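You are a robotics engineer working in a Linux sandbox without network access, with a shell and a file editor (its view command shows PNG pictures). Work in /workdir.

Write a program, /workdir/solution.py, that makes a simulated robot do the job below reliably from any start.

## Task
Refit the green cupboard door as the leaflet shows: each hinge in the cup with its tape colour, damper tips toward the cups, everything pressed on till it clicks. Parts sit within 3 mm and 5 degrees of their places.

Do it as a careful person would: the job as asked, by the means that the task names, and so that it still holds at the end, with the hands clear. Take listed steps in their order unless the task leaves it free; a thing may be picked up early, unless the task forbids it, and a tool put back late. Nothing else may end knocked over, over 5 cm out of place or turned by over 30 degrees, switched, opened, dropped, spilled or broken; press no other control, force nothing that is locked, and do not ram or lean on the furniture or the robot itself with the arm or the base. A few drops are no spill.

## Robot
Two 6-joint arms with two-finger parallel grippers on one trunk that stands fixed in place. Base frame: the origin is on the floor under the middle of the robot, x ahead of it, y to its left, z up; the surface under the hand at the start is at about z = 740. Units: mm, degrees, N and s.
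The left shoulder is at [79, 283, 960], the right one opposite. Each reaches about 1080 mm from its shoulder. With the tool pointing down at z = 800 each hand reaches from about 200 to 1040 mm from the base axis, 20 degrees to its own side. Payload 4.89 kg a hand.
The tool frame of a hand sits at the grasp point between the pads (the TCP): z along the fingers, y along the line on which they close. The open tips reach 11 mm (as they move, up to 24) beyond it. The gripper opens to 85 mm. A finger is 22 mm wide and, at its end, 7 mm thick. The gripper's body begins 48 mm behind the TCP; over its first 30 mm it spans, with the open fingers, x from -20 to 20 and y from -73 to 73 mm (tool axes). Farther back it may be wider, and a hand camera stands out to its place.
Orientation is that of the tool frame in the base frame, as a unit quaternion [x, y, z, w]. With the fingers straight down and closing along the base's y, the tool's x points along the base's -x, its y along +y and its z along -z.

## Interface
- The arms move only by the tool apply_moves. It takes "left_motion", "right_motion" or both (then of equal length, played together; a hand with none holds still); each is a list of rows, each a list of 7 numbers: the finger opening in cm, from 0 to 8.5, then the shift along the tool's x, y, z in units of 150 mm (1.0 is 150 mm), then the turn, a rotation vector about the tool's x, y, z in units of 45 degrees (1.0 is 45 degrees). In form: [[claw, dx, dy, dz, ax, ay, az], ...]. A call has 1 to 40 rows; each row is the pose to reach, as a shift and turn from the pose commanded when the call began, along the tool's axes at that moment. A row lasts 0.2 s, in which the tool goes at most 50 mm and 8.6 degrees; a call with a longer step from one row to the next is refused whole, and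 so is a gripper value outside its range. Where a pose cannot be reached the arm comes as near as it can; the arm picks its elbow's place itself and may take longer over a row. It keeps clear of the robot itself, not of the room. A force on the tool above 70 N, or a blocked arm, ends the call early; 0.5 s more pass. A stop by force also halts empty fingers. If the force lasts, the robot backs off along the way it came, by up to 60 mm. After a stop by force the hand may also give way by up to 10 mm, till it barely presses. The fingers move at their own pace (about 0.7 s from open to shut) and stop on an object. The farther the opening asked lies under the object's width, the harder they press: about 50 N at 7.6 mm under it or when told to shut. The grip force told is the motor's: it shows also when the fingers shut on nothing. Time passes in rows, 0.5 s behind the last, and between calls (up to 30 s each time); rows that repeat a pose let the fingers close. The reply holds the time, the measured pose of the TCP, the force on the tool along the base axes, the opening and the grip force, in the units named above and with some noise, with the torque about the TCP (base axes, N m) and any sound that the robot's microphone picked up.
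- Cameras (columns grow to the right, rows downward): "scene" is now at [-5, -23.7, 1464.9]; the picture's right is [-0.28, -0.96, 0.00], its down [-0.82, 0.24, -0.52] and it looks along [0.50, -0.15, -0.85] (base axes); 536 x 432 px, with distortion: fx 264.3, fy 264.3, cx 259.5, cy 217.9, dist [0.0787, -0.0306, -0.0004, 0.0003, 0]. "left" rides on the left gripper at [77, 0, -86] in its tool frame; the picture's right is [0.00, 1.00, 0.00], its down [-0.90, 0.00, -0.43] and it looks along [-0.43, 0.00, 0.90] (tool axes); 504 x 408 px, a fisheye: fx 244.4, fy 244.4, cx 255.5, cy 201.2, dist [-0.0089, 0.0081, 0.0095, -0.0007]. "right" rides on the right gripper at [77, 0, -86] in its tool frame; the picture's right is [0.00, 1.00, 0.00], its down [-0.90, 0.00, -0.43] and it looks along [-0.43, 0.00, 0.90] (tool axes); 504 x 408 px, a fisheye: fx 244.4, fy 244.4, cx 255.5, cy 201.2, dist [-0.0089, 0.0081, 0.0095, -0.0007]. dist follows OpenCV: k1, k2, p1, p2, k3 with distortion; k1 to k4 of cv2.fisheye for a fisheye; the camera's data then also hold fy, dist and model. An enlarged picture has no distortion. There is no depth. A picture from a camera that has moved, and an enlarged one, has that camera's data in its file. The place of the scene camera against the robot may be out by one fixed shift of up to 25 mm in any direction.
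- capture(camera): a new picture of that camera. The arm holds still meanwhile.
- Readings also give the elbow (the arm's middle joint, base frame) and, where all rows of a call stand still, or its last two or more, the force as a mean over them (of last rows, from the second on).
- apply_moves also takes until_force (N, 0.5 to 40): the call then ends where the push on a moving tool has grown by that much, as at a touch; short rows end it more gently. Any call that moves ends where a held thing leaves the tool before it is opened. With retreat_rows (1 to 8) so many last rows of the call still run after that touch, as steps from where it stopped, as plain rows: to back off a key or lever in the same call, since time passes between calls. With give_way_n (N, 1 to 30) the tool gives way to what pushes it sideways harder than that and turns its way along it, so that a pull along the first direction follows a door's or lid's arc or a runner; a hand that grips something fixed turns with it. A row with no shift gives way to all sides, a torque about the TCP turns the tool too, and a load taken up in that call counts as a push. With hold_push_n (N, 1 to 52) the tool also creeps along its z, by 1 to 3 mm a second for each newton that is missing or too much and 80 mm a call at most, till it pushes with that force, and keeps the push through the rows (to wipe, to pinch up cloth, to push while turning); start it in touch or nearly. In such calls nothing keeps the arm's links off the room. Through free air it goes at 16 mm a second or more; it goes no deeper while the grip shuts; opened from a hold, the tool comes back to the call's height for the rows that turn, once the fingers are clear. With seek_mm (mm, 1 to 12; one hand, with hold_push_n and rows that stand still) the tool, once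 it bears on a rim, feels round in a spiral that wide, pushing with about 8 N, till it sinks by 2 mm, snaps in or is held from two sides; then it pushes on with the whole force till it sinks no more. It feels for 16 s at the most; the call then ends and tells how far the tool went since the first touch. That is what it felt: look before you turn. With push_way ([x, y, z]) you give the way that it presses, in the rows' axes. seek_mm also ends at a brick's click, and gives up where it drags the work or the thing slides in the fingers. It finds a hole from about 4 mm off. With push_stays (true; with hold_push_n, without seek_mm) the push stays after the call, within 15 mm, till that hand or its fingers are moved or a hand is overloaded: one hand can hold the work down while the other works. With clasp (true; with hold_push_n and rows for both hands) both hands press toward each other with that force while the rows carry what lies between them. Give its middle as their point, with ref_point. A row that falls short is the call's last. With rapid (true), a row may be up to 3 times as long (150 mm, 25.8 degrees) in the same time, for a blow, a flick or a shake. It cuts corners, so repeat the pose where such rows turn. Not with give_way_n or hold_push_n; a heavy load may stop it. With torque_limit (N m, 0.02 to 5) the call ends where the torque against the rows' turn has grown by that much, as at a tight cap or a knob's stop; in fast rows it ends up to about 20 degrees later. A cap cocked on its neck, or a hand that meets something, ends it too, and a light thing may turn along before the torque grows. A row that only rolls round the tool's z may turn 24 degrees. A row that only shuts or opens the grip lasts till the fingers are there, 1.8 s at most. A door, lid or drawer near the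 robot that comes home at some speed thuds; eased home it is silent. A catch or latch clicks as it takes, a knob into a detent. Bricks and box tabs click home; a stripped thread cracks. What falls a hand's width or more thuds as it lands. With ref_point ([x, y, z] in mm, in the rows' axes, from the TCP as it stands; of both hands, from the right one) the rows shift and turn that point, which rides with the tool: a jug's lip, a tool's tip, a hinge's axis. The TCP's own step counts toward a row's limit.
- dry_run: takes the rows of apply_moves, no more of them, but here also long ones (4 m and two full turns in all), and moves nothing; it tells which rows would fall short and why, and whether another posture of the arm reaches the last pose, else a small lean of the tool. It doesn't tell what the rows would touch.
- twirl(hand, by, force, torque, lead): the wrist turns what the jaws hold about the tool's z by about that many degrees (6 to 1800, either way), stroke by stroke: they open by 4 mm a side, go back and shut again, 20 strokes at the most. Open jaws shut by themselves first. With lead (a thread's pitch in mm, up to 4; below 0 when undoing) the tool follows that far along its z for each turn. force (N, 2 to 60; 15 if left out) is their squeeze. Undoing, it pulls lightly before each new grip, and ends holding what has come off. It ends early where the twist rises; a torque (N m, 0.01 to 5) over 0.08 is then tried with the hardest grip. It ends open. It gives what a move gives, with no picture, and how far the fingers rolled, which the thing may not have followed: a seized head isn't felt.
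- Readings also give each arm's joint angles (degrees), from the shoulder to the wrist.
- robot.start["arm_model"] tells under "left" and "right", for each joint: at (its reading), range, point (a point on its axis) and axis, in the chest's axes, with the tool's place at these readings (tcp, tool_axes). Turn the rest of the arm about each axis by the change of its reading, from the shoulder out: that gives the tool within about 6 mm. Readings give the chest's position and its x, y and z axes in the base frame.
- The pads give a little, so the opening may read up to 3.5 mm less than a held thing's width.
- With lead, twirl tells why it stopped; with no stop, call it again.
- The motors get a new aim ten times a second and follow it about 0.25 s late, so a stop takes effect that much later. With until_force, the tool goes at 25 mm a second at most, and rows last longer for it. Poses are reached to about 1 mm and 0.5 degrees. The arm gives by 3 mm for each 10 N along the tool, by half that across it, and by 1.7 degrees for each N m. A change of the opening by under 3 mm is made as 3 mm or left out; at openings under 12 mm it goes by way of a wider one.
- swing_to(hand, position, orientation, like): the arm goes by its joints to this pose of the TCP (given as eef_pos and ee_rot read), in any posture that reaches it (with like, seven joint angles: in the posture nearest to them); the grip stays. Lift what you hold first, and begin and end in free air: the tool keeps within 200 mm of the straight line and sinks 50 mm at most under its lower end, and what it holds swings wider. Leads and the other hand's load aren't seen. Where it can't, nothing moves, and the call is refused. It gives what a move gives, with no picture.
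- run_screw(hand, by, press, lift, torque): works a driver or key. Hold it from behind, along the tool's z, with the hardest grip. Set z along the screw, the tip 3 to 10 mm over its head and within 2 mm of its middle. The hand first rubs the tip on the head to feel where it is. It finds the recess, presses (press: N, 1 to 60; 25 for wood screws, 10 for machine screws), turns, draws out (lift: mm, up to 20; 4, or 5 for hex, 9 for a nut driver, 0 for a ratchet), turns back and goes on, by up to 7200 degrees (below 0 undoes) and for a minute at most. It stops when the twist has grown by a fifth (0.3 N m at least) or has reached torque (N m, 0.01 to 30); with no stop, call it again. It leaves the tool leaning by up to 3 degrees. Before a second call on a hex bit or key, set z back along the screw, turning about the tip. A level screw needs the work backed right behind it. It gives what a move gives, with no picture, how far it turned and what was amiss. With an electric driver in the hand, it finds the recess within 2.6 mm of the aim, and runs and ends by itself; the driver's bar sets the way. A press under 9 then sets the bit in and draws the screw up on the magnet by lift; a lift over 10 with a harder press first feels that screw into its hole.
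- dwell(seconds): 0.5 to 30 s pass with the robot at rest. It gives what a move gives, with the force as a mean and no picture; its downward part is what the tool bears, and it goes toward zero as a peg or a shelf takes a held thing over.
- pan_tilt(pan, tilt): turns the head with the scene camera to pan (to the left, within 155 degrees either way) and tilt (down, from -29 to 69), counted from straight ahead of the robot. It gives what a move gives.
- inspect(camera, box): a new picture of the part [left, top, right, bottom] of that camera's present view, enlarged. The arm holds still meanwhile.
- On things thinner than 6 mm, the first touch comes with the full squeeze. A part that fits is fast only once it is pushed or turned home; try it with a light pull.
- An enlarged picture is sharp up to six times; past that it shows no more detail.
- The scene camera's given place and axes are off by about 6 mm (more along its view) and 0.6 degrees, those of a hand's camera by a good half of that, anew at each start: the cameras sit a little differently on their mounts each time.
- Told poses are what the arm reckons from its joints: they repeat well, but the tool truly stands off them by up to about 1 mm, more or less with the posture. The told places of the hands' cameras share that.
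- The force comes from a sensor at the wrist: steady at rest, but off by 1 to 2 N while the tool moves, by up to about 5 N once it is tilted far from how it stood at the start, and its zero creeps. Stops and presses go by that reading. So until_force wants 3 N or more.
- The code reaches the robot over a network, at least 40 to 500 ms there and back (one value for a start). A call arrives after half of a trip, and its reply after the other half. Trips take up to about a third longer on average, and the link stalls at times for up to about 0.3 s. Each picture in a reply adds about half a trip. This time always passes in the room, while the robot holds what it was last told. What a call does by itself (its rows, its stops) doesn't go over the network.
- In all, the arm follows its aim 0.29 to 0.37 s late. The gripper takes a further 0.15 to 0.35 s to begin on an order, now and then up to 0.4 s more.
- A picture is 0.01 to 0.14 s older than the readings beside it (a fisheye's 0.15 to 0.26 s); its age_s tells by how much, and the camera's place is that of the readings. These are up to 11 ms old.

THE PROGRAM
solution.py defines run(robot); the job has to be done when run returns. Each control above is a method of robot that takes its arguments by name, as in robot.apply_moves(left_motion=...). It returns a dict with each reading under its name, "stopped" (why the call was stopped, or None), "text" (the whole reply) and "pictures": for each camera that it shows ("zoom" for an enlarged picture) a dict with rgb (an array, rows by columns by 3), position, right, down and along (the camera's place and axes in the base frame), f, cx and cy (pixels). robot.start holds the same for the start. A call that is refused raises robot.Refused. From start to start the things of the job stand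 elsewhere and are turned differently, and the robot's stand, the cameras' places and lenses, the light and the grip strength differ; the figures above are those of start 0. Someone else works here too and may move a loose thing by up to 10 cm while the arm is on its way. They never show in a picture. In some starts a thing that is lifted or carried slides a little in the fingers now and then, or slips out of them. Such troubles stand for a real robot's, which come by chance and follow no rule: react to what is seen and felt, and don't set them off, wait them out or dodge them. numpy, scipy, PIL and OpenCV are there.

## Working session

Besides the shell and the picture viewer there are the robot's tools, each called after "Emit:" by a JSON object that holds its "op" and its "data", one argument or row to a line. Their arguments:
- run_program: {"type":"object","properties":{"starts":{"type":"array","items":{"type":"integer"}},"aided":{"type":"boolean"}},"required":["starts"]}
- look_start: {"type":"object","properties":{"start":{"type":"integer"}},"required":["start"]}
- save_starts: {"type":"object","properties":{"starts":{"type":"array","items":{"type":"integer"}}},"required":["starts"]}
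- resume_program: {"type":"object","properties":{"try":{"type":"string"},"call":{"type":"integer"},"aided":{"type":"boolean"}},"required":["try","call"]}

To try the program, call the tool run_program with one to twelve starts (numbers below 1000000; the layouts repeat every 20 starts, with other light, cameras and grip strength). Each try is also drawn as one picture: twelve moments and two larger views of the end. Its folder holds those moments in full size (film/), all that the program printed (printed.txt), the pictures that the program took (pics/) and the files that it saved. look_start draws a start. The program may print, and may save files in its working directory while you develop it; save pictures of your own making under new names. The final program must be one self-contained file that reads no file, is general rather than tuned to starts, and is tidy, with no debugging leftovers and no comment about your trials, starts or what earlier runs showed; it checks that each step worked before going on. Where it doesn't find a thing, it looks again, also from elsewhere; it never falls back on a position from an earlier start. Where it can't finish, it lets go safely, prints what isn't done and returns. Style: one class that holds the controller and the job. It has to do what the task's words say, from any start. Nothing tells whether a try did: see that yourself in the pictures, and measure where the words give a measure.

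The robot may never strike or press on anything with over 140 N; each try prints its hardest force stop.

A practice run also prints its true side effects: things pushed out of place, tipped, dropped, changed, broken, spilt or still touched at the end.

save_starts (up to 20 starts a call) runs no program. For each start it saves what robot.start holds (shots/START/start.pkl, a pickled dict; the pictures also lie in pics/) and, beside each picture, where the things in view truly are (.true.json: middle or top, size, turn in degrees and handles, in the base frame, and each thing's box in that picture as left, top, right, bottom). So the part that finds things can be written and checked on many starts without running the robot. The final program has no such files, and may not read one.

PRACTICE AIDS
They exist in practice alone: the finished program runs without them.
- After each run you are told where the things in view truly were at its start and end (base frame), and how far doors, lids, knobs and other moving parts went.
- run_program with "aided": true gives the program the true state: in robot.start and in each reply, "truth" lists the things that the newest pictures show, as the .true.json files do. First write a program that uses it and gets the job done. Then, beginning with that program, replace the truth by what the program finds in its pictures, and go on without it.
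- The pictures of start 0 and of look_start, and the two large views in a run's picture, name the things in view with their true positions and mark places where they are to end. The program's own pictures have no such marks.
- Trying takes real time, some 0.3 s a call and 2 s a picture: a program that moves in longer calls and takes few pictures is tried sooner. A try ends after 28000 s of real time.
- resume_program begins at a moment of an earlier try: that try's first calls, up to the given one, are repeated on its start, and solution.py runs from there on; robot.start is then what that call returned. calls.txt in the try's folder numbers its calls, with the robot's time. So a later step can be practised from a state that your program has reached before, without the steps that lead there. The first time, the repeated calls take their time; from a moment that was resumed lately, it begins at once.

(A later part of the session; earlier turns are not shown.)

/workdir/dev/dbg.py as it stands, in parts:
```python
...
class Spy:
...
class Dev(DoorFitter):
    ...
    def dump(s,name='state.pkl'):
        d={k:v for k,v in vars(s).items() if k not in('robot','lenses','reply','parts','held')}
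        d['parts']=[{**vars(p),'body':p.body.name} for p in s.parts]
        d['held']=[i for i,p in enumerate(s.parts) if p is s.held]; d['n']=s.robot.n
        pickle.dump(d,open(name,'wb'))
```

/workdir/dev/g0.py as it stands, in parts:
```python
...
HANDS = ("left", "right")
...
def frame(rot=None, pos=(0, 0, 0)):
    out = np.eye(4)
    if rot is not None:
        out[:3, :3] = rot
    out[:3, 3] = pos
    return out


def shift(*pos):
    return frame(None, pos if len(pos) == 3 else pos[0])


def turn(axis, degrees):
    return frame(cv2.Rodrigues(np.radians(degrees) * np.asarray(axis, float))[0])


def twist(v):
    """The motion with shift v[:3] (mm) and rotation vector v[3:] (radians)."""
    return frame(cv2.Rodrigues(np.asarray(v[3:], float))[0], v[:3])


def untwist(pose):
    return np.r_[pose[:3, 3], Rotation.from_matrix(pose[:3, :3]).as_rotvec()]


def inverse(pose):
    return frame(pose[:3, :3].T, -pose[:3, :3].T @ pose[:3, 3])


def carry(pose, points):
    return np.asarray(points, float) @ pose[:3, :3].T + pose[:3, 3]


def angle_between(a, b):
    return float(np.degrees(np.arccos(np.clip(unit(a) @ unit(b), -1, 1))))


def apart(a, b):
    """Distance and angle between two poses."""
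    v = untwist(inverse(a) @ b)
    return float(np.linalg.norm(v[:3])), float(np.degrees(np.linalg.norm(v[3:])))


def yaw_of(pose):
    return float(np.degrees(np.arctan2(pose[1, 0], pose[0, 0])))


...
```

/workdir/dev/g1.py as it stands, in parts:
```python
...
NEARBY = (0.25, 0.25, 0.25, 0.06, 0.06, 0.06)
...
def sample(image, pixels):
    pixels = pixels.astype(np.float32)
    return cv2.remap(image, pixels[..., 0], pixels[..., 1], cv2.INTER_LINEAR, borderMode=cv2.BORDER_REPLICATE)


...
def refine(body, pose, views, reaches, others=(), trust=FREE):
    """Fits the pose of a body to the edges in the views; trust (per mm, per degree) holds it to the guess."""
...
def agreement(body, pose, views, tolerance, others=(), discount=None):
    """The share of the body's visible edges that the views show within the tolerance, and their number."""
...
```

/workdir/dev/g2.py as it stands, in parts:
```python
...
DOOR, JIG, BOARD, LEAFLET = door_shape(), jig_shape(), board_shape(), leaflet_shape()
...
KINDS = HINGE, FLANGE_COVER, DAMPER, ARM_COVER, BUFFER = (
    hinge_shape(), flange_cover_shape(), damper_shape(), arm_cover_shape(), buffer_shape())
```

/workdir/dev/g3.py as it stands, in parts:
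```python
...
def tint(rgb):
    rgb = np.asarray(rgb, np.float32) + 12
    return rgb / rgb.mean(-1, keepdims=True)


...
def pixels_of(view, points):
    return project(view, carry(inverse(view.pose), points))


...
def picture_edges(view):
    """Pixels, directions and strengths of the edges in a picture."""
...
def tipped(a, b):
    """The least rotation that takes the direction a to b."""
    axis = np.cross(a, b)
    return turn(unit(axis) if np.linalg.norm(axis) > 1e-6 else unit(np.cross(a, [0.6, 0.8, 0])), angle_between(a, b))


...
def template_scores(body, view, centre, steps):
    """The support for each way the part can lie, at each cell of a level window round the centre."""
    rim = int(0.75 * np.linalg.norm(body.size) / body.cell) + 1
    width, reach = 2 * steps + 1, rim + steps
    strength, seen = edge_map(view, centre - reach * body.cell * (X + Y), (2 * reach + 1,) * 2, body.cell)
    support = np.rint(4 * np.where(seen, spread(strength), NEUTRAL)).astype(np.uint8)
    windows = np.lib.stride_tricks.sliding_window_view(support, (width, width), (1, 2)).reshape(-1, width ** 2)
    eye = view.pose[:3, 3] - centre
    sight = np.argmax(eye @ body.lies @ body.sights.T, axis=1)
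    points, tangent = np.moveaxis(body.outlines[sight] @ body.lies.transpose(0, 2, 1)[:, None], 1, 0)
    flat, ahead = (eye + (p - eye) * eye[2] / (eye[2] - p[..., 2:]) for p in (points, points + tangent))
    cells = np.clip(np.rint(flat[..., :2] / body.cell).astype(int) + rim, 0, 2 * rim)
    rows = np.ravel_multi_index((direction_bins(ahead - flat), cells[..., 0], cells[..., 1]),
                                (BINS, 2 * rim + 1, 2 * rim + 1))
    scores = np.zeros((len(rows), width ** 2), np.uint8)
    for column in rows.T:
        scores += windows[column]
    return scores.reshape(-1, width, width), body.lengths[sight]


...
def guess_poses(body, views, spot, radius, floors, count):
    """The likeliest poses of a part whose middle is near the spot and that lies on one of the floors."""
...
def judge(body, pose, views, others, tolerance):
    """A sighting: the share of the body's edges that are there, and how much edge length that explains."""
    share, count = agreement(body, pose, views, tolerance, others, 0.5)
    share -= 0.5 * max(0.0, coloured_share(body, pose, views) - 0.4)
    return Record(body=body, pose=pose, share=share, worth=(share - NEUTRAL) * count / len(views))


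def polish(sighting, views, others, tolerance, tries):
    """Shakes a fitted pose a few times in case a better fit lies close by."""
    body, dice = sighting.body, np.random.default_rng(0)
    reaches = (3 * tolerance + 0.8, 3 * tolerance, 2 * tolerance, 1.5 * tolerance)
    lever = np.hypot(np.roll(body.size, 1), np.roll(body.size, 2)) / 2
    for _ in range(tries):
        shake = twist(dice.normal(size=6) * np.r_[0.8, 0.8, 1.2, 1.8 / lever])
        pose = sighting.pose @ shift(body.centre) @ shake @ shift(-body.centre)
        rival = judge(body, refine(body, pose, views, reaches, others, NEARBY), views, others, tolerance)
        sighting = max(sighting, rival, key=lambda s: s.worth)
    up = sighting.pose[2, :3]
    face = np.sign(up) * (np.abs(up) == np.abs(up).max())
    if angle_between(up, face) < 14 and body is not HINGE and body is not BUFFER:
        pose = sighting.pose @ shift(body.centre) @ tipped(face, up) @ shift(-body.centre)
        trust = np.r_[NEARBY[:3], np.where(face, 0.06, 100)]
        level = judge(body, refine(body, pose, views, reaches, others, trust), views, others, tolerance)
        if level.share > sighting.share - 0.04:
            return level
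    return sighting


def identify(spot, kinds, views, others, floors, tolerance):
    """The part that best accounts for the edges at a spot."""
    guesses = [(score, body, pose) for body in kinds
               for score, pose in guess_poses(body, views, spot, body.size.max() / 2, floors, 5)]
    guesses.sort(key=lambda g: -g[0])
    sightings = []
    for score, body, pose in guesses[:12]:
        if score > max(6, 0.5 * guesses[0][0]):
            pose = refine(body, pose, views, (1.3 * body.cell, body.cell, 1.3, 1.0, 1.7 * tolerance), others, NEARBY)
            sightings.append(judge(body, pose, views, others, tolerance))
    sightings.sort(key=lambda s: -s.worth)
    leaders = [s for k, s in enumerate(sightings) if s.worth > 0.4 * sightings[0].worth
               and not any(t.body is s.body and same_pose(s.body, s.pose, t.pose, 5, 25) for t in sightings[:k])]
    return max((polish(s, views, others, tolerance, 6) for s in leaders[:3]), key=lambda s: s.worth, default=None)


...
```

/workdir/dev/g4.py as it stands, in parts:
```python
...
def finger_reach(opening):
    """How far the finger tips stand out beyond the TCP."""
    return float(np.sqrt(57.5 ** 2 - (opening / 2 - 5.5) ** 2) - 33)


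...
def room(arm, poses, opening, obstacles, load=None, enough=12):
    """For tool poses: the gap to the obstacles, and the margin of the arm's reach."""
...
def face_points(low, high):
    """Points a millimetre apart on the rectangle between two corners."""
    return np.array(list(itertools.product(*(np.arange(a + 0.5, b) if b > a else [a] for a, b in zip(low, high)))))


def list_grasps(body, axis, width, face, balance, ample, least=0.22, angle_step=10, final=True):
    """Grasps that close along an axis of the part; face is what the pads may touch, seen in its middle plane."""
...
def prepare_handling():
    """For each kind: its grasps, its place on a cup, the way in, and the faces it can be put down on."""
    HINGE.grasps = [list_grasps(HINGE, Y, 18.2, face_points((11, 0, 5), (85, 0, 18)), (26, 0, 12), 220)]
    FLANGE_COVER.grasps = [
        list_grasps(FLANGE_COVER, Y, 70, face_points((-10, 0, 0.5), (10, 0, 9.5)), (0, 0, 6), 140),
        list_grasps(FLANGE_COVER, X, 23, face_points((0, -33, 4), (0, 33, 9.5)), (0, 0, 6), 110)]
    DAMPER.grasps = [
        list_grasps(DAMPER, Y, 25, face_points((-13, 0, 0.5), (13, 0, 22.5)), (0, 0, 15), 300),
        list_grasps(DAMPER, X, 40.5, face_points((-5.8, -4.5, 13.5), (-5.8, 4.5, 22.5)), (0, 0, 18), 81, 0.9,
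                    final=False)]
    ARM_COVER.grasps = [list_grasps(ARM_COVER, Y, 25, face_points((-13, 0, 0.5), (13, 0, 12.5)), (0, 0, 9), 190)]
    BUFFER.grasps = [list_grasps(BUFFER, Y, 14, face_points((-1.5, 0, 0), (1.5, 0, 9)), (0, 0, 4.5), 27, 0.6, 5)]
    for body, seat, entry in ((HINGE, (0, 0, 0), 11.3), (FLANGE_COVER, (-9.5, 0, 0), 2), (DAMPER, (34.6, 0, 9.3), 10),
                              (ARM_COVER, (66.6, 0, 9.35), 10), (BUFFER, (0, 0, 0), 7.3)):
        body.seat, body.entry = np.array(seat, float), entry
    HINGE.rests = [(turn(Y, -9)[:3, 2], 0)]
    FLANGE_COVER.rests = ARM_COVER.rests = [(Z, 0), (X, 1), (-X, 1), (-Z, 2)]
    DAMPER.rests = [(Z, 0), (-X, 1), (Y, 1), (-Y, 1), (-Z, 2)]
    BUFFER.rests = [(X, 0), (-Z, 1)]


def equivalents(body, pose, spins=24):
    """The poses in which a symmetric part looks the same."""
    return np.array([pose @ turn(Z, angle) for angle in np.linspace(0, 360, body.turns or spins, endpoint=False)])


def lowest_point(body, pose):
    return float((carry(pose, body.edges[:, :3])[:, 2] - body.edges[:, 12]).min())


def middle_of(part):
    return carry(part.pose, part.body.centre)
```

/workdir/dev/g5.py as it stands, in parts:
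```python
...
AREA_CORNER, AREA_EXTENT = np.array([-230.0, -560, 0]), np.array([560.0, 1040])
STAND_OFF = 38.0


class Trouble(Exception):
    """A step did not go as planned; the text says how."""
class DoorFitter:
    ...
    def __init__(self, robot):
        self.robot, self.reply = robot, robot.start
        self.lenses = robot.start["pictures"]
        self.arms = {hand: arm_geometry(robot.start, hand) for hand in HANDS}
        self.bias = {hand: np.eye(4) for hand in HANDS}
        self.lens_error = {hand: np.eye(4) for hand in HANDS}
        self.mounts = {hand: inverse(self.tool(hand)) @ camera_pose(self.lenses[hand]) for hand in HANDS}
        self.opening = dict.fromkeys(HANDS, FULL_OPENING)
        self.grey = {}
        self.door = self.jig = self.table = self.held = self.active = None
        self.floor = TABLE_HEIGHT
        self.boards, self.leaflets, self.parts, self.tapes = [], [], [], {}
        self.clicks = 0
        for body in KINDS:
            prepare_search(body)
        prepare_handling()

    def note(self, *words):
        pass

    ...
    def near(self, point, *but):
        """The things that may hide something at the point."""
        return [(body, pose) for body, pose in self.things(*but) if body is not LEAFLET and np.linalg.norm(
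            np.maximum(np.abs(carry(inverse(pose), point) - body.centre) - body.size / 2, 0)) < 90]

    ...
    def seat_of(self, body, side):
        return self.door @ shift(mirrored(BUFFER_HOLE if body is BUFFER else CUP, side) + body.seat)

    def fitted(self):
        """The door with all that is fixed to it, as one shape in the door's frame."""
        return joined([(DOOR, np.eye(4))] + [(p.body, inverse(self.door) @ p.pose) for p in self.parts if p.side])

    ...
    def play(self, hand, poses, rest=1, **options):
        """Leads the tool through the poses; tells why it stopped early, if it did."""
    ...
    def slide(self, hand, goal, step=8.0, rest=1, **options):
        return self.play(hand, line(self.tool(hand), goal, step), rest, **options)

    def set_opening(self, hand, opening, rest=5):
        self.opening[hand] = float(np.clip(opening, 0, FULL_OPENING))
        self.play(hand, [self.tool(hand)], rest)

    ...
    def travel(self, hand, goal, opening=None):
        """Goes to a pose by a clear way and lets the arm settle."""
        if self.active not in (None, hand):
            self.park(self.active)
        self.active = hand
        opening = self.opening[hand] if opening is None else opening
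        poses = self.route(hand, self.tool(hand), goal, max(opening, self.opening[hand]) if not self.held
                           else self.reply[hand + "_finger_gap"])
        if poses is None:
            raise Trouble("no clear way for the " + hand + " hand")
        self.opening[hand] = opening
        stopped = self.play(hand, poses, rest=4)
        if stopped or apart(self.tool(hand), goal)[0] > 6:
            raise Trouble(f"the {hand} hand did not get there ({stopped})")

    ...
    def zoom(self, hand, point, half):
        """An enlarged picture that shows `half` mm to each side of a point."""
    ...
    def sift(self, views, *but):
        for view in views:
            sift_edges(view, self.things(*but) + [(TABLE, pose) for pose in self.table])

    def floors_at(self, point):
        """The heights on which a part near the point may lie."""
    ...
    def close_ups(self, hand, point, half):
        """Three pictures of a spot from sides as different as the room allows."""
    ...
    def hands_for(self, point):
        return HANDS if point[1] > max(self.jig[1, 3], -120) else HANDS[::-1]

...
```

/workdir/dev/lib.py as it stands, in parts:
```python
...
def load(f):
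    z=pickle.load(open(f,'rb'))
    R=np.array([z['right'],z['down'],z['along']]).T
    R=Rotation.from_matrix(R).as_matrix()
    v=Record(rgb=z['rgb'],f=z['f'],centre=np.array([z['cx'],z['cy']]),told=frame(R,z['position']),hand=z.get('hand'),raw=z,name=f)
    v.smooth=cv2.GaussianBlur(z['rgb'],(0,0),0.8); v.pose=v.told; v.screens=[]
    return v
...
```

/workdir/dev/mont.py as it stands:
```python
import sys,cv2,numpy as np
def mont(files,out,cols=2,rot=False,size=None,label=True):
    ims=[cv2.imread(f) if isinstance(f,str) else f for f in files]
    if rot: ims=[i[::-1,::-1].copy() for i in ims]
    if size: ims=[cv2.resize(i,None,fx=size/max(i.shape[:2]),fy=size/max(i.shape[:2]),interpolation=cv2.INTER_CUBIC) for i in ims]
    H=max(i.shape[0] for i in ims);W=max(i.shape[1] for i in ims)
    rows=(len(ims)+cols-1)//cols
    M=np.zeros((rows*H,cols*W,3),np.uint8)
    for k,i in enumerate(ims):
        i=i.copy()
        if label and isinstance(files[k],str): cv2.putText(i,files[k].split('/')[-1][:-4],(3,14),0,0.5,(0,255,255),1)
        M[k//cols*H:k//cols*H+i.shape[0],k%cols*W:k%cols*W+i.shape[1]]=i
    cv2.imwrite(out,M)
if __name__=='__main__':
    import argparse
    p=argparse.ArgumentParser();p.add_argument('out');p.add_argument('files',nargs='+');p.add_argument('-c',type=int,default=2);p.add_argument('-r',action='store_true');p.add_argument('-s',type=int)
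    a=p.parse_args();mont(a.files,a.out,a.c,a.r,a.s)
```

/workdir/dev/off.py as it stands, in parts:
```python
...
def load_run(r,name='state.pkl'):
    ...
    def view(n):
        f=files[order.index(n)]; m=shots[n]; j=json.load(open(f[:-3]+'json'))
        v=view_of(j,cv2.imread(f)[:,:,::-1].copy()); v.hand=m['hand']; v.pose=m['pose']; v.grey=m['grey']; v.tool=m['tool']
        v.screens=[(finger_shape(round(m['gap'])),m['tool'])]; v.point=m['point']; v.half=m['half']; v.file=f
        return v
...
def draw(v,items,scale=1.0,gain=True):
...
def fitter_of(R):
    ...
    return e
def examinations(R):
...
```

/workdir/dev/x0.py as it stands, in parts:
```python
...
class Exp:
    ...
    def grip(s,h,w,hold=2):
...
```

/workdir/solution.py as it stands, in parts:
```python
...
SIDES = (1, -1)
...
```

View /tmp/a.png

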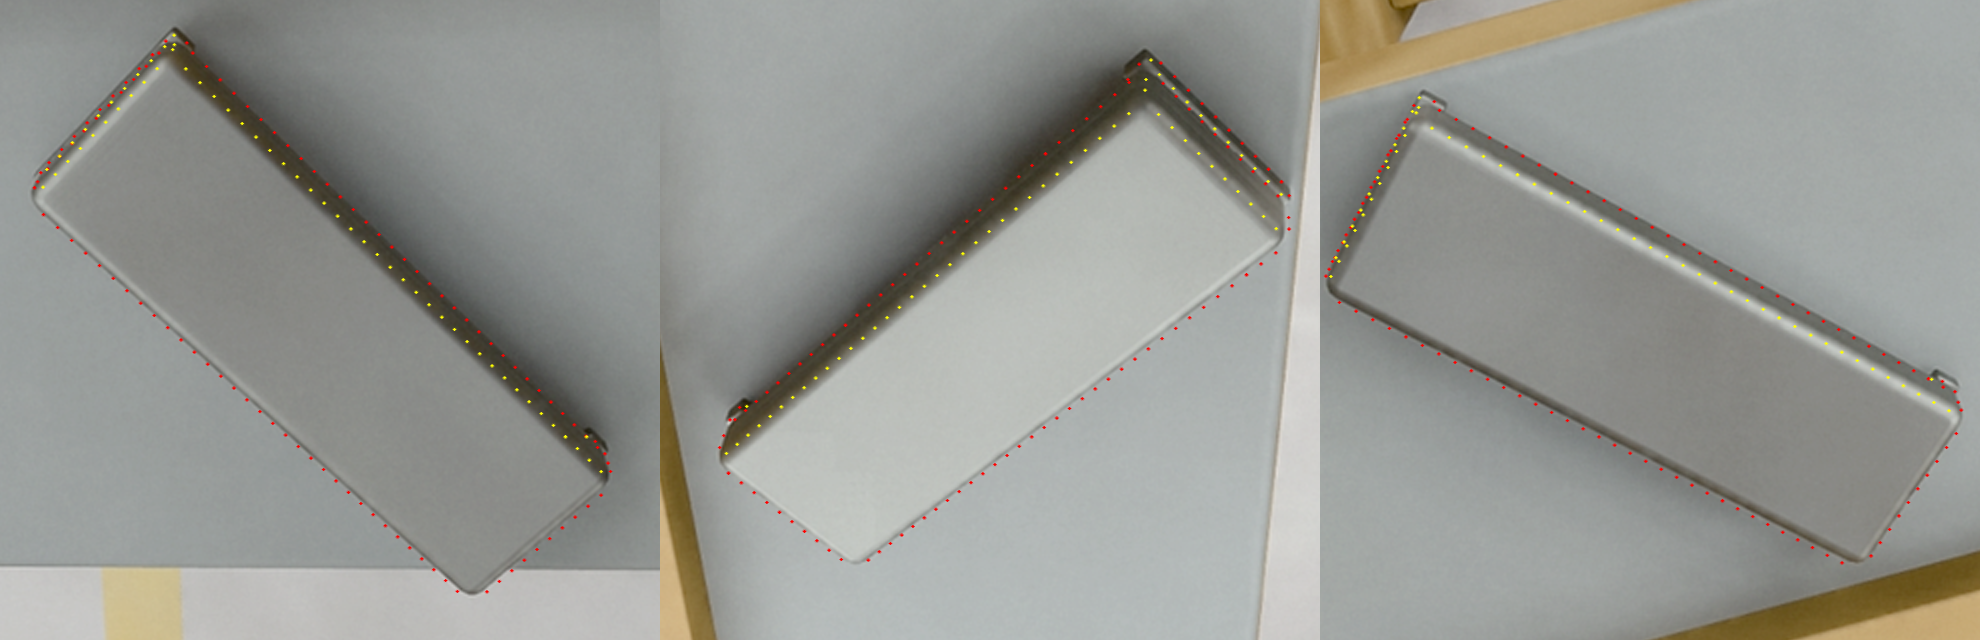

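```bash
cd /workdir; python3 - <<'EOF'
s=open('dev/g3.py').read()
old=s[s.index('def polish('):s.index('def identify(')]
new='''def lowest_point(body, pose):
    edges = body.edges[body.edges[:, 13] == 0]
    return float((carry(pose, edges[:, :3])[:, 2] - edges[:, 12]).min())


def polish(sighting, views, others, floors, tolerance):
    """Shakes a fitted pose a few times in case a better fit lies close by, and tries it flat on a floor."""
    body, dice = sighting.body, np.random.default_rng(0)
    reaches = (3 * tolerance + 0.8, 3 * tolerance, 2 * tolerance, 1.5 * tolerance)
    lever = np.hypot(np.roll(body.size, 1), np.roll(body.size, 2)) / 2
    merit = lambda s: s.share - 0.03 * max(0, min(floors) - 1 - lowest_point(body, s.pose))
    for _ in range(6):
        shake = twist(dice.normal(size=6) * np.r_[0.8, 0.8, 1.2, 1.8 / lever])
        pose = sighting.pose @ shift(body.centre) @ shake @ shift(-body.centre)
        rival = judge(body, refine(body, pose, views, reaches, others, NEARBY), views, others, tolerance)
        sighting = max(sighting, rival, key=merit)
    up = sighting.pose[2, :3]
    face = np.sign(up) * (np.abs(up) == np.abs(up).max())
    if angle_between(up, face) < 22 and body is not HINGE and body is not BUFFER:
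        pose = sighting.pose @ shift(body.centre) @ tipped(face, up) @ shift(-body.centre)
        pose = shift(min(np.array(floors) - lowest_point(body, pose), key=abs) * Z) @ pose
        trust = np.r_[np.where(face, 1, 0.25), np.where(face, 0.06, 100)]
        level = judge(body, refine(body, pose, views, reaches, others, trust), views, others, tolerance)
        if level.share > merit(sighting) - 0.05:
            return level
    return sighting


'''
s=s.replace(old,new).replace('polish(s, views, others, tolerance, 6)','polish(s, views, others, floors, tolerance)')
open('dev/g3.py','w').write(s)
s=open('dev/g4.py').read()
old=s[s.index('def lowest_point('):s.index('def middle_of(')]
s=s.replace(old,''); open('dev/g4.py','w').write(s)
EOF
dev/o <<'EOF'
R=load_run('010_start20'); e=fitter_of(R); ims=[]
E=examinations(R); e.parts=[]
for k in (0,1,2,3,4,5,6,7,8,10):
    V=[R.view(n) for n in E[k][0]]
    for v in V: v.edges=picture_edges(v)
    e.sift(V); pt=V[0].point
    p=identify(pt,KINDS,V,e.near(pt),e.floors_at(pt),0.3); print(p.body.name,round(p.share,2),middle_of(p),p.pose[2,:3],round(lowest_point(p.body,p.pose)-e.floor,1))
    p.side,p.tried,p.tape=None,[],None
    if p.body is HINGE:
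        spots = [pixels_of(v, carry(p.pose, [(x, 0, 19.5) for x in (91, 95, 99)])) for v in V]
        p.tape = np.median([tint(sample(v.smooth, s[None])[0]) for v, s in zip(V, spots)], axis=(0, 1)); print(p.tape,e.tapes)
    e.parts.append(p)
d=R.d; d['parts']=[{**vars(p),'body':p.body.name} for p in e.parts]; pickle.dump(d,open(R.dir+'/state.pkl','wb'))
EOF
```

```text
damper 0.77 [313.14 212.53 756.96] [-0.   -0.42  0.91] 0.0
arm cover 0.88 [406.08 159.25 757.63] [-0.  0.  1.] 10.1
flange cover 0.76 [472.32 246.15 746.26] [0. 0. 1.] 0.1
hinge 0.71 [562.09 136.79 767.03] [0. 0. 1.] 10.2
[0.4  0.87 1.73] {1: array([0.37, 0.87, 1.76], dtype=float32), -1: array([1.51, 1.24, 0.25], dtype=float32)}
buffer 0.82 [ 273.9  -168.94  748.4 ] [ 0.99 -0.14  0.01] 0.6
hinge 0.68 [ 292.13 -403.22  755.91] [-0.15 -0.36  0.92] 0.5
[1.59 1.24 0.17] {1: array([0.37, 0.87, 1.76], dtype=float32), -1: array([1.51, 1.24, 0.25], dtype=float32)}
arm cover 0.87 [ 381.4  -358.87  752.88] [ 0.01 -0.42  0.91] 0.7
flange cover 0.8 [ 541.17 -490.36  751.46] [ 0.02 -0.15  0.99] 0.1Traceback (most recent call last):
  File "/tmp/o_2747.py", line 1374, in <module>
    p=identify(pt,KINDS,V,e.near(pt),e.floors_at(pt),0.3); print(p.body.name,round(p.share,2),middle_of(p),p.pose[2,:3],round(lowest_point(p.body,p.pose)-e.floor,1))
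                                                                 ^^^^^^
AttributeError: 'NoneType' object has no attribute 'body'
```

```bash
cd /workdir; dev/o <<'EOF'
R=load_run('010_start20'); e=fitter_of(R); ims=[]
E=examinations(R); e.parts=[]
for k in (8,10):
    V=[R.view(n) for n in E[k][0]]; print(E[k])
    for v in V: v.edges=picture_edges(v)
    e.sift(V); pt=V[0].point
    print([(v.loose.sum(),v.blind.mean().round(2)) for v in V],e.floors_at(pt))
    for b in KINDS: print(b.name,[round(s,1) for s,p in guess_poses(b,V,pt,b.size.max()/2,e.floors_at(pt),3)])
    ims+=[draw(v,[]) for v in V]
mont(ims,'/tmp/a.png',3,size=380)
EOF
```

```text
([107, 109, 111], '> examine right [ 620.2  -219.07  746.86] (buffer 0.81 29.61 [ 618.98 -219.46  748.02] 89.64) [387s]')
[(np.int64(1298), np.float64(0.0)), (np.int64(586), np.float64(0.02)), (np.int64(905), np.float64(0.0))] [np.float64(740.8168674194163)]
hinge [np.float64(51.1), np.float64(50.9), np.float64(50.9)]
flange cover [np.float64(17.0), np.float64(17.0), np.float64(16.8)]
damper [np.float64(-9.9), np.float64(-10.6), np.float64(-11.8)]
arm cover [np.float64(-7.2), np.float64(-7.9), np.float64(-8.0)]
buffer [np.float64(22.9), np.float64(20.1), np.float64(17.4)]
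([119, 121, 123], '> examine right [ 325.22 -562.96  756.53] (damper 0.75 53.57 [ 321.41 -556.18  754.13] 0.00) [426s]')
[(np.int64(2908), np.float64(0.0)), (np.int64(3271), np.float64(0.0)), (np.int64(2250), np.float64(0.0))] [np.float64(740.8168674194163)]
hinge [np.float64(76.8), np.float64(76.6), np.float64(75.4)]
flange cover [np.float64(31.7), np.float64(29.1), np.float64(29.0)]
damper [np.float64(72.1), np.float64(51.2), np.float64(45.3)]
arm cover [np.float64(42.6), np.float64(38.3), np.float64(37.2)]
buffer [np.float64(7.6), np.float64(7.5), np.float64(6.3)]
```

View /tmp/a.png

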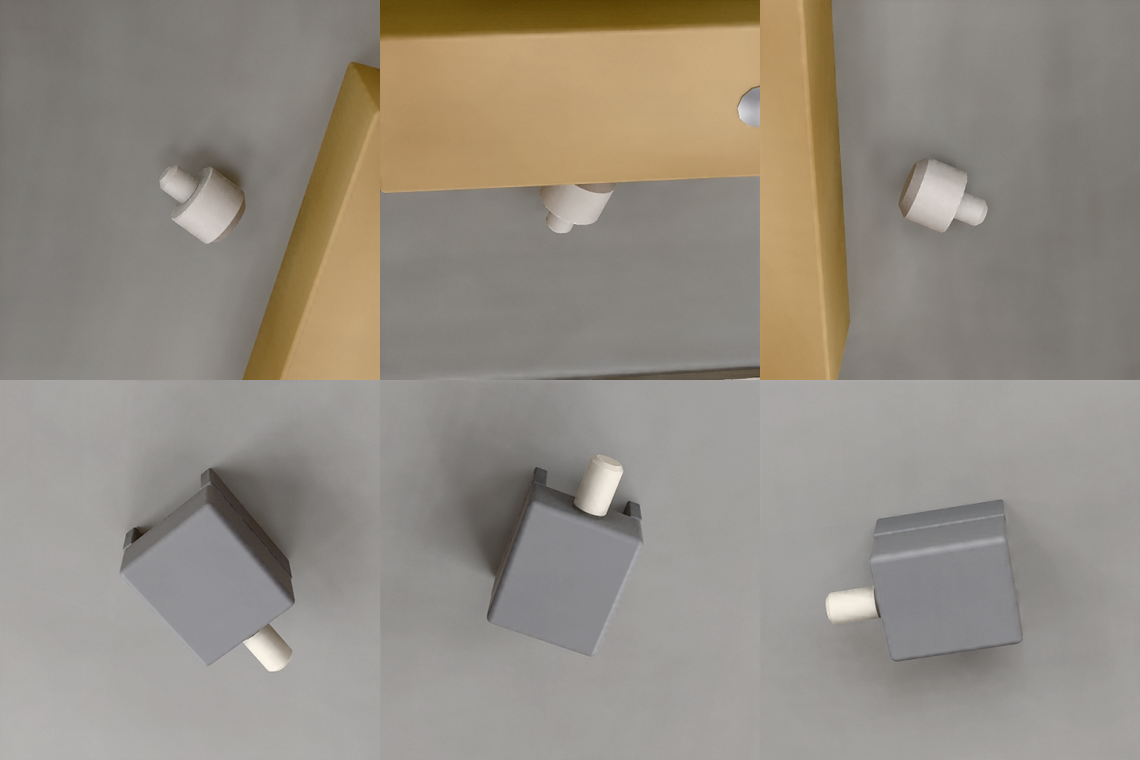

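```bash
cd /workdir; sed -i 's/support = np.rint(4 \* np.where(seen, spread(strength), NEUTRAL)).astype(np.uint8)/support = np.where(seen, np.rint(4 * spread(strength)), 1).astype(np.uint8)/' dev/g3.py
dev/o <<'EOF'
R=load_run('010_start20'); e=fitter_of(R); ims=[]
E=examinations(R); e.parts=[]
for k in (0,1,2,3,4,5,6,7,8,10):
    V=[R.view(n) for n in E[k][0]]
    for v in V: v.edges=picture_edges(v)
    e.sift(V); pt=V[0].point
    p=identify(pt,KINDS,V,e.near(pt),e.floors_at(pt),0.3); print(p.body.name,round(p.share,2),middle_of(p),p.pose[2,:3],round(lowest_point(p.body,p.pose)-e.floor,1))
    p.side,p.tried,p.tape=None,[],None
    if p.body is HINGE:
        spots = [pixels_of(v, carry(p.pose, [(x, 0, 19.5) for x in (91, 95, 99)])) for v in V]
        p.tape = np.median([tint(sample(v.smooth, s[None])[0]) for v, s in zip(V, spots)], axis=(0, 1))
    e.parts.append(p)
d=R.d; d['parts']=[{**vars(p),'body':p.body.name} for p in e.parts]; pickle.dump(d,open(R.dir+'/state.pkl','wb'))
print([ (b.name,[len(f.poses) for f in b.grasps]) for b in KINDS])
EOF
```

```text
damper 0.77 [313.14 212.53 756.96] [-0.   -0.42  0.91] 0.0
arm cover 0.88 [406.08 159.25 757.63] [-0.  0.  1.] 10.1
flange cover 0.76 [472.32 246.15 746.26] [0. 0. 1.] 0.1
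hinge 0.71 [562.09 136.79 767.03] [0. 0. 1.] 10.2
buffer 0.82 [ 273.9  -168.96  748.4 ] [ 1.   -0.04  0.01] 0.6
hinge 0.68 [ 292.13 -403.22  755.91] [-0.15 -0.36  0.92] 0.5
arm cover 0.87 [ 381.4  -358.87  752.88] [ 0.01 -0.42  0.91] 0.7
flange cover 0.8 [ 541.17 -490.36  751.46] [ 0.02 -0.15  0.99] 0.1
buffer 0.81 [ 618.98 -219.46  748.02] [1.   0.02 0.01] 0.2
damper 0.74 [ 321.4  -556.19  753.91] [-0.  0.  1.] 1.0
[('hinge', [3092]), ('flange cover', [3504, 5320]), ('damper', [4124, 1560]), ('arm cover', [3956]), ('buffer', [4672])]
```

```bash
cd /workdir; cat > dev/g6.py <<'EOF'

    # ------------------------------------------------------------ planning

    def pick_costs(self, hand, part, family, poses):
        """What the room round the part adds to the cost of each tool pose, and how wide to open there."""
        arm, obstacles = self.arms[hand], self.obstacles(part)
        costs, openings = np.full(len(poses), np.inf), np.zeros(len(poses))
        shut, margin = room(arm, poses, family.width, obstacles, enough=3)
        above, margin_above = room(arm, poses @ shift(0, 0, -STAND_OFF), family.width + 12, obstacles, enough=5)
        index = np.flatnonzero((shut > 0.5) & (above > 4))
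        for extra, price in ((12, 0), (7, 0.3), (4, 0.9)) * (len(index) > 0):
            gaps, _ = room(arm, poses[index], family.width + extra, obstacles, enough=3)
            cost = price + tightness(np.minimum(gaps, shut[index]), np.minimum(margin, margin_above)[index])
            better = cost < costs[index]
            costs[index[better]], openings[index[better]] = cost[better], family.width + extra
        return costs, openings

    def place_costs(self, hand, part, family, poses):
        arm, obstacles = self.arms[hand], self.obstacles(part)
        gaps, margin = room(arm, poses, family.width + RELEASE, obstacles, enough=3)
        index = np.flatnonzero(gaps > 0.5)
        for other in (poses[index] @ shift(0, 0, -STAND_OFF), shift(0, 0, 20) @ poses[index]) * (len(index) > 0):
            other_gaps, other_margin = room(arm, other, family.width + RELEASE, obstacles, enough=3)
            gaps[index], margin[index] = np.minimum(gaps[index], other_gaps), np.minimum(margin[index], other_margin)
        return tightness(gaps, margin)

    def plan(self, part, goals, final):
        """The cheapest way to take the part and bring it to one of the goals, which differ only in their turn."""
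        best = Record(cost=np.inf)
        families = [f for f in part.body.grasps if f.final or not final]
        for hand, family, start in itertools.product(self.hands_for(middle_of(part)), families, stances(part)):
            picks = start @ family.poses
            least = family.costs + (tilts(picks) / 55) ** 2 + (tilts(goals[0] @ family.poses) / (40 if final else 60)) ** 2
            least += 0.15 * (hand != self.active) + np.where(
                (tilts(picks) > 65) | (tilts(goals[0] @ family.poses) > 85), np.inf, 0)
            for tried in part.tried:
                least += 1.5 * np.exp(-np.abs((picks - tried)[:, :3] * [8, 8, 8, 0.3]).sum((1, 2)) / 6)
            order = np.argsort(least)
            for chunk in np.array_split(order, len(order) // 120):
                chunk = chunk[least[chunk] < best.cost]
                if not len(chunk):
                    break
                costs, openings = self.pick_costs(hand, part, family, picks[chunk])
                keep = costs + least[chunk] < best.cost
                if keep.any():
                    chunk, costs, openings = chunk[keep], costs[keep], openings[keep]
                    places = (goals[:, None] @ family.poses[chunk]).reshape(-1, 4, 4)
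                    total = self.place_costs(hand, part, family, places).reshape(len(goals), -1) + costs + least[chunk]
                    goal, k = np.unravel_index(total.argmin(), total.shape)
                    if total[goal, k] < best.cost:
                        best = Record(cost=total[goal, k], hand=hand, family=family, start=start, goal=goals[goal],
                                      grasp=family.poses[chunk[k]], opening=openings[k])
        return best

    def plan_to_seat(self, part, side):
        return self.plan(part, equivalents(part.body, self.seat_of(part.body, side) @ shift(0, 0, part.body.slack)), True)

    def plan_to_rest(self, part, below_rank):
        """A way to put the part down on a free piece of the door, lying better than the given rank."""
        body = part.body
        spots = [carry(self.door, (-25, y, 0)) for y in (0, 75, -75)]
        spot = max(spots, key=lambda s: min([np.linalg.norm(middle_of(p) - s) for p in self.parts if p is not part] + [75]))
        for rank in range(below_rank):
            plans = []
            for up in (up for up, r in body.rests if r == rank):
                lie = tipped(up, Z) @ shift(-body.centre)
                lie = shift(0, 0, -lowest_point(body, lie)) @ lie
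                plans.append(self.plan(part, np.array([shift(spot) @ turn(Z, a) @ lie for a in range(0, 360, 30)]), False))
            best = min(plans, key=lambda p: p.cost, default=Record(cost=np.inf))
            if best.cost < np.inf:
                return best
        return Record(cost=np.inf)

    # ------------------------------------------------------------ handling

    def holds(self, hand):
        return self.reply[hand + "_finger_gap"] > self.opening[hand] + 2.5

    def take(self, part, plan):
        """Checks that the part still lies there, grips it and lifts it."""
        hand, body, width = plan.hand, part.body, plan.family.width
        part.pose = plan.start
        part.tried.append(part.pose @ plan.grasp)
        self.travel(hand, part.pose @ plan.grasp @ shift(0, 0, -STAND_OFF), plan.opening)
        view = self.zoom(hand, middle_of(part), body.size.max() / 2 + 16)
        others = self.near(middle_of(part), part)
        pose = refine(body, part.pose, [view], (1.8, 1.2, 0.8, 0.5), others, (2, 2, 2, 3, 3, 3))
        share = agreement(body, pose, [view], 0.35, others)[0]
        self.note("confirm", body.name, share, middle_of(Record(body=body, pose=pose)) - middle_of(part), apart(pose, part.pose)[1])
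        if share < 0.45:
            self.forget(part)
            raise Trouble(f"the {body.name} no longer lies where it was seen")
        part.pose = pose
        goal = pose @ plan.grasp
        stopped = self.slide(hand, goal @ shift(0, 0, -6), 5, 2, until_force=5) or self.slide(hand, goal, 2, 2, until_force=5)
        if stopped and apart(self.tool(hand), goal)[0] > 2:
            self.forget(part)
            raise Trouble(f"the fingers met something on the way to the {body.name}")
        self.set_opening(hand, width - SQUEEZE)
        in_hand = inverse(self.tool(hand)) @ pose
        part.in_hand = shift(in_hand[:3, 3] * [1, 0, 1] + inverse(plan.grasp)[1, 3] * Y) @ frame(inverse(plan.grasp)[:3, :3])
        self.held, self.grip = part, plan.family
        if not width - 4.5 < self.reply[hand + "_finger_gap"] < width + 2:
            self.held = None
            self.forget(part)
            raise Trouble(f"the fingers did not shut squarely on the {body.name}")
        if self.slide(hand, shift(0, 0, 22) @ self.tool(hand), 5) or not self.holds(hand):
            raise Trouble(f"the {body.name} did not come up")

    def forget(self, part):
        """Strikes a part from the list and notes where to look for it."""
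        self.parts = [p for p in self.parts if p is not part]
        self.lost.append(part)

    def sight_held(self, hand, seat):
        """Measures the held part in the hand, and the seat, from one standpoint; returns the seat."""
        part, tool = self.held, self.tool(hand)
        body, pose = part.body, tool @ part.in_hand
        views = [self.zoom(hand, carry(pose, body.centre), body.size.max() / 2 + 12), self.zoom(hand, seat[:3, 3], 85)]
        turning = np.where(self.grip.axis, 0.15, 3)
        loose = refine(body, pose, views[:1], (2, 1.3, 0.8, 0.5), trust=(0.25, 0.25, 0.25, *turning))
        firm = refine(body, pose, views[:1], (2, 1.3, 0.8, 0.5), trust=(2, 2, 2, *turning))
        door = refine(self.fitted(), self.door, views, (2, 1.3, 0.8, 0.5), [(body, firm)], (0.5, 0.5, 2, 100, 100, 5))
        self.note("held", agreement(body, loose, views[:1], 0.35)[0], untwist(inverse(pose) @ loose) * np.repeat([1, 57.3], 3),
                  agreement(body, firm, views[:1], 0.35)[0], untwist(inverse(pose) @ firm) * np.repeat([1, 57.3], 3))
        self.note("door", agreement(self.fitted(), door, views, 0.35, [(body, firm)]), (door @ inverse(self.door) @ seat - seat)[:3, 3], yaw_of(door))
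        part.in_hand = inverse(tool) @ firm
        return door @ inverse(self.door) @ seat

    def let_go(self, hand):
        """Opens the fingers and draws them back."""
        part = self.held
        part.pose = self.tool(hand) @ part.in_hand
        self.set_opening(hand, self.grip.width + RELEASE)
        self.held = None
        self.slide(hand, self.tool(hand) @ shift(0, 0, -STAND_OFF), 6, 4)

    def insert(self, part, side, plan):
        hand, body = plan.hand, part.body
        seat = plan.goal @ shift(0, 0, -body.slack)
        above = lambda height: shift(0, 0, height) @ seat @ inverse(part.in_hand)
        self.travel(hand, above(body.entry + 8))
        seat = self.sight_held(hand, seat)
        height = lambda: (self.tool(hand) @ part.in_hand - seat)[:3, 3]
        self.slide(hand, above(body.entry + 2), 3, 3)
        self.slide(hand, above(body.entry + 2), 3, 2)
        self.note("over", height())
        self.slide(hand, above(-2), 1.5, 1, until_force=6)
        self.note("touch", height())
        for force in (15, 30, 46):
            down = self.tool(hand)[2, :3] * -1
            self.play(hand, [self.tool(hand)], 6, hold_push_n=force, push_way=down.round(4).tolist())
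            self.note("push", force, height(), self.clicks)
        self.zoom(hand, seat[:3, 3], 50)
        self.let_go(hand)
        part.side, part.pose = side, seat
        views = self.close_ups(hand, carry(seat, body.centre), body.size.max() / 2 + 20)
        door = refine(DOOR, self.door, views, (1.3, 0.8, 0.5), self.near(seat[:3, 3])[1:], (0.5, 0.5, 2, 100, 100, 5))
        pose = refine(body, seat, views, (3, 2, 1.3, 0.8, 0.5), self.near(seat[:3, 3], part), NEARBY)
        self.note("seated", agreement(body, pose, views, 0.35, self.near(seat[:3, 3], part))[0], (door - self.door)[:3, 3], untwist(inverse(door @ inverse(self.door) @ self.seat_of(body, side)) @ pose) * np.repeat([1, 57.3], 3))
        part.pose = self.seat_of(body, side)
EOF
python3 - <<'EOF'
s=open('/workdir/dev/g4.py').read()
s=s.replace('''        body.seat, body.entry = np.array(seat, float), entry
''','''        body.seat, body.entry, body.slack = np.array(seat, float), entry, 2.0 if body is BUFFER else 0.0
''')
s+='''

def stances(part):
    """The part's pose; for a round part, those of its turns about its axis from which it may be gripped."""
    if part.body.turns:
        return [part.pose]
    up = part.pose[2, :3]
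    level = part.pose @ turn(Z, np.degrees(np.arctan2(up[1], up[0])))
    return [level @ turn(Z, angle) for angle in ((0, -18, 18) if abs(up[2]) < 0.8 else range(0, 180, 30))]


def tilts(poses):
    """How far the tool leans from pointing straight down."""
    return np.degrees(np.arccos(np.clip(-poses[..., 2, 2], -1, 1)))


def tightness(gaps, margins):
    """A cost for little room and for joints near their ends."""
    cost = 1.5 * np.maximum(0, 1 - gaps / 3) ** 2 + np.maximum(0, 1 - margins / 12) ** 2
    return np.where((gaps > 0.5) & (margins > 2), cost, np.inf)
'''
open('/workdir/dev/g4.py','w').write(s)
s=open('/workdir/dev/g5.py').read()
s=s.replace('STAND_OFF = 38.0\n','STAND_OFF, SQUEEZE, RELEASE = 38.0, 8.0, 8.0\n')
s=s.replace("self.boards, self.leaflets, self.parts, self.tapes = [], [], [], {}","self.boards, self.leaflets, self.parts, self.lost, self.tapes = [], [], [], [], {}")
s=s.replace("self.held = self.active = None","self.held = self.grip = self.active = None")
open('/workdir/dev/g5.py','w').write(s)
EOF
cat >> dev/off.py <<'EOF'
def show_plan(p):
    if p.cost==np.inf: return 'none'
    return 'cost %.2f %s w%.0f open%.0f tilt %.0f/%.0f tip %s'%(p.cost,p.hand[0],p.family.width,p.opening,tilts(p.start@p.grasp),tilts(p.goal@p.grasp),carry(p.grasp,(0,0,finger_reach(p.family.width))).round(1))
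EOF
dev/o <<'EOF'
R=load_run('010_start20'); e=fitter_of(R)
for b in KINDS:
    for p in sorted([p for p in e.parts if p.body is b],key=lambda p:-p.pose[1,3]):
        side=1 if not any(q.side==1 and q.body is b for q in e.parts) else -1
        t=time.time(); pl=e.plan_to_seat(p,side); t1=time.time()
        print(b.name,side,show_plan(pl),'%.1fs'%(t1-t),'| rest',show_plan(e.plan_to_rest(p,3)),'%.1fs'%(time.time()-t1))
        p.side=side; p.pose=e.seat_of(b,side)
EOF
```

```text
hinge 1 cost 0.00 l w18 open30 tilt 0/0 tip [26.  0.  8.] 0.0s | rest cost 0.02 l w18 open30 tilt 0/9 tip [26.  0.  8.] 0.1s
hinge -1 cost 0.17 l w18 open30 tilt 23/0 tip [26.  0.  6.] 0.1s | rest cost 0.15 l w18 open30 tilt 21/1 tip [27.4  0.   4. ] 0.2s
flange cover 1 cost 0.81 l w70 open82 tilt 0/0 tip [10.   0.   1.5] 0.2s | rest cost 0.03 l w23 open35 tilt 0/0 tip [0. 0. 3.] 0.1s
flange cover -1 cost 0.30 r w70 open82 tilt 9/0 tip [0.  0.  3.5] 0.0s | rest cost 0.30 r w70 open82 tilt 9/0 tip [0.  0.  3.5] 0.0s
damper 1 cost 0.21 l w25 open37 tilt 25/0 tip [-0.   0.   8.5] 0.0s | rest cost 0.11 l w40 open52 tilt 15/10 tip [-5.8  0.8 13.2] 0.1s
damper -1 cost 0.24 r w25 open37 tilt 0/0 tip [0.  0.  8.5] 0.0s | rest cost 0.21 r w25 open37 tilt 10/10 tip [-1.8  0.   4.6] 0.2s
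arm cover 1 cost 0.01 l w25 open37 tilt 0/0 tip [0.  0.  4.5] 0.0s | rest cost 0.01 l w25 open37 tilt 0/0 tip [-0.   0.   4.5] 0.1s
arm cover -1 cost 4.87 l w25 open29 tilt 46/40 tip [-1.8  0.  11.2] 0.2s | rest cost 4.31 l w25 open29 tilt 46/40 tip [-1.8  0.  11.2] 0.2s
buffer 1 cost 4.33 l w14 open26 tilt 15/75 tip [-3.   0.   9.9] 0.5s | rest cost 0.03 l w14 open26 tilt 0/0 tip [-2.5  0.   4.5] 0.2s
buffer -1 none 0.4s | rest none 1.2s
```

```bash
cd /workdir; dev/o <<'EOF'
R=load_run('010_start20'); e=fitter_of(R)
p=[p for p in e.parts if p.body is BUFFER][1]; print(p.pose, e.leaflets[0][:3,3],yaw_of(e.leaflets[0]))
f=BUFFER.grasps[0]; picks=stances(p)[0]@f.poses; k=np.flatnonzero((tilts(picks)<3)&(f.costs<0.1)); print(len(k))
O=e.obstacles(p)
for h in HANDS:
    for j in range(len(O[0])):
        g,m=room(e.arms[h],picks[k],18,(O[0][j:j+1],O[1][j:j+1]))
        if g.max()<3: print(h,j,O[0][j][:3,3],O[1][j],g.max(),m.max())
EOF
```

```text
[[  -0.      0.41   -0.91  620.66]
 [  -0.02    0.91    0.41 -220.2 ]
 [   1.      0.02    0.01  748.01]
 [   0.      0.      0.      1.  ]] [ 685.21 -215.1   740.82] 0.036356560587089595
12
```

```bash
cd /workdir; python3 - <<'EOF'
s=open('/workdir/dev/g4.py').read()
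s=s.replace('''    ARM_COVER.grasps = [list_grasps(ARM_COVER, Y, 25, face_points((-13, 0, 0.5), (13, 0, 12.5)), (0, 0, 9), 190)]
''','''    end_face = face_points((0, -12, 0.5), (0, 12, 13))
    end_face = end_face[(np.abs(end_face[:, 1]) > 9.5) | (end_face[:, 2] > 10)]
    ARM_COVER.grasps = [list_grasps(ARM_COVER, Y, 25, face_points((-13, 0, 0.5), (13, 0, 12.5)), (0, 0, 9), 190),
                        list_grasps(ARM_COVER, X, 26.9, end_face, (0, 0, 9), 90, 0.4, final=False)]
''')
s=s.replace("face_points((-1.5, 0, 0), (1.5, 0, 9)), (0, 0, 4.5), 27, 0.6, 5)","face_points((-4, 0, 0), (4, 0, 9)), (0, 0, 4.5), 72, 0.6, 4)")
open('/workdir/dev/g4.py','w').write(s)
s=open('/workdir/dev/g6.py').read()
s=s.replace("(tilts(goals[0] @ family.poses) / (40 if final else 60)) ** 2","(tilts(goals[0] @ family.poses) / (40 if final and part.body.turns else 90)) ** 2")
open('/workdir/dev/g6.py','w').write(s)
EOF
cat >> dev/dbg.py <<'EOF'
    def restore(s,path):
        d=pickle.load(open(path,'rb')); body={b.name:b for b in KINDS}
        d['parts']=[Record(**{**p,'body':body[p['body']]}) for p in d['parts']]
        d['held']=d['parts'][d['held'][0]] if d['held'] else None
        d.pop('shots',None); d.pop('n'); d.pop('arms'); d.pop('lost',None); vars(s).update(d)
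def show_plan(p):
    if p.cost==np.inf: return 'none'
    return 'cost %.2f %s w%.0f open%.0f tilt %.0f/%.0f tip %s'%(p.cost,p.hand[0],p.family.width,p.opening,tilts(p.start@p.grasp),tilts(p.goal@p.grasp),carry(p.grasp,(0,0,finger_reach(p.family.width))).round(1))
EOF
sed -i "s/if k not in('robot','lenses','reply','parts','held')/if k not in('robot','lenses','reply','parts','held','lost','grip')/" dev/dbg.py
cat > dev/e6.py <<'EOF'
def run(robot):
    old=pickle.load(open('/workdir/shots/0/start.pkl','rb'))
    print(list(robot.start), list(robot.start.get('pictures',{})))
    class R:
        Refused=robot.Refused
        def __getattr__(s,n): return getattr(robot,n)
    r=R(); r.start={**old,**robot.start,'pictures':old['pictures']}
    e=Dev(Spy(r)); e.restore('/workdir/runs/010_start20/state.pkl')
    e.lenses={h:{**json.load(open(f'/workdir/runs/010_start20/pics/000_{h}.json')),'rgb':old['pictures'][h]['rgb']} for h in HANDS}
    try:
        for b in (HINGE,):
            for side,p in zip(SIDES,sorted([p for p in e.parts if p.body is b],key=lambda p:-p.pose[1,3])):
                pl=e.plan_to_seat(p,side); e.note('plan',b.name,show_plan(pl))
                e.take(p,pl); e.insert(p,side,pl)
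    except Exception: print(traceback.format_exc()[-900:])
    e.dump()
import json
EOF
dev/o <<'EOF'
R=load_run('010_start20'); e=fitter_of(R)
for b in KINDS[3:]:
    for p in sorted([p for p in e.parts if p.body is b],key=lambda p:-p.pose[1,3]):
        side=1 if not any(q.side==1 and q.body is b for q in e.parts) else -1
        t=time.time(); pl=e.plan_to_seat(p,side); t1=time.time()
        print(b.name,side,show_plan(pl),'%.1fs'%(t1-t),'| rest',show_plan(e.plan_to_rest(p,3)),'%.1fs'%(time.time()-t1), pl.cost<99 and (pl.goal@pl.grasp)[:3,2])
        p.side=side; p.pose=e.seat_of(b,side)
EOF
cat dev/g[0-6].py dev/dbg.py dev/e6.py > solution.py; tail -n 3 runs/010_start20/calls.txt
```

```text
arm cover 1 cost 0.01 l w25 open37 tilt 0/0 tip [0.  0.  4.5] 0.0s | rest cost 0.01 l w25 open37 tilt 0/0 tip [0.  0.  4.5] 0.1s [ 0.  0. -1.]
arm cover -1 cost 4.87 l w25 open29 tilt 46/40 tip [-1.8  0.  11.2] 0.3s | rest cost 0.60 l w27 open39 tilt 5/20 tip [ 0.  -2.6  7.3] 0.3s [ 0.64  0.   -0.77]
buffer 1 cost 1.58 l w14 open26 tilt 10/80 tip [-2.4  0.  10.2] 0.8s | rest cost 0.01 l w14 open26 tilt 2/2 tip [-3.9  0.   4.4] 0.1s [ 0.7   0.7  -0.17]
buffer -1 none 0.6s | rest cost 0.29 l w14 open26 tilt 6/6 tip [-2.2  0.  -1.3] 0.3s False
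134 389.0 s inspect
135 393.9 s apply_moves
136 394.4 s inspect
```

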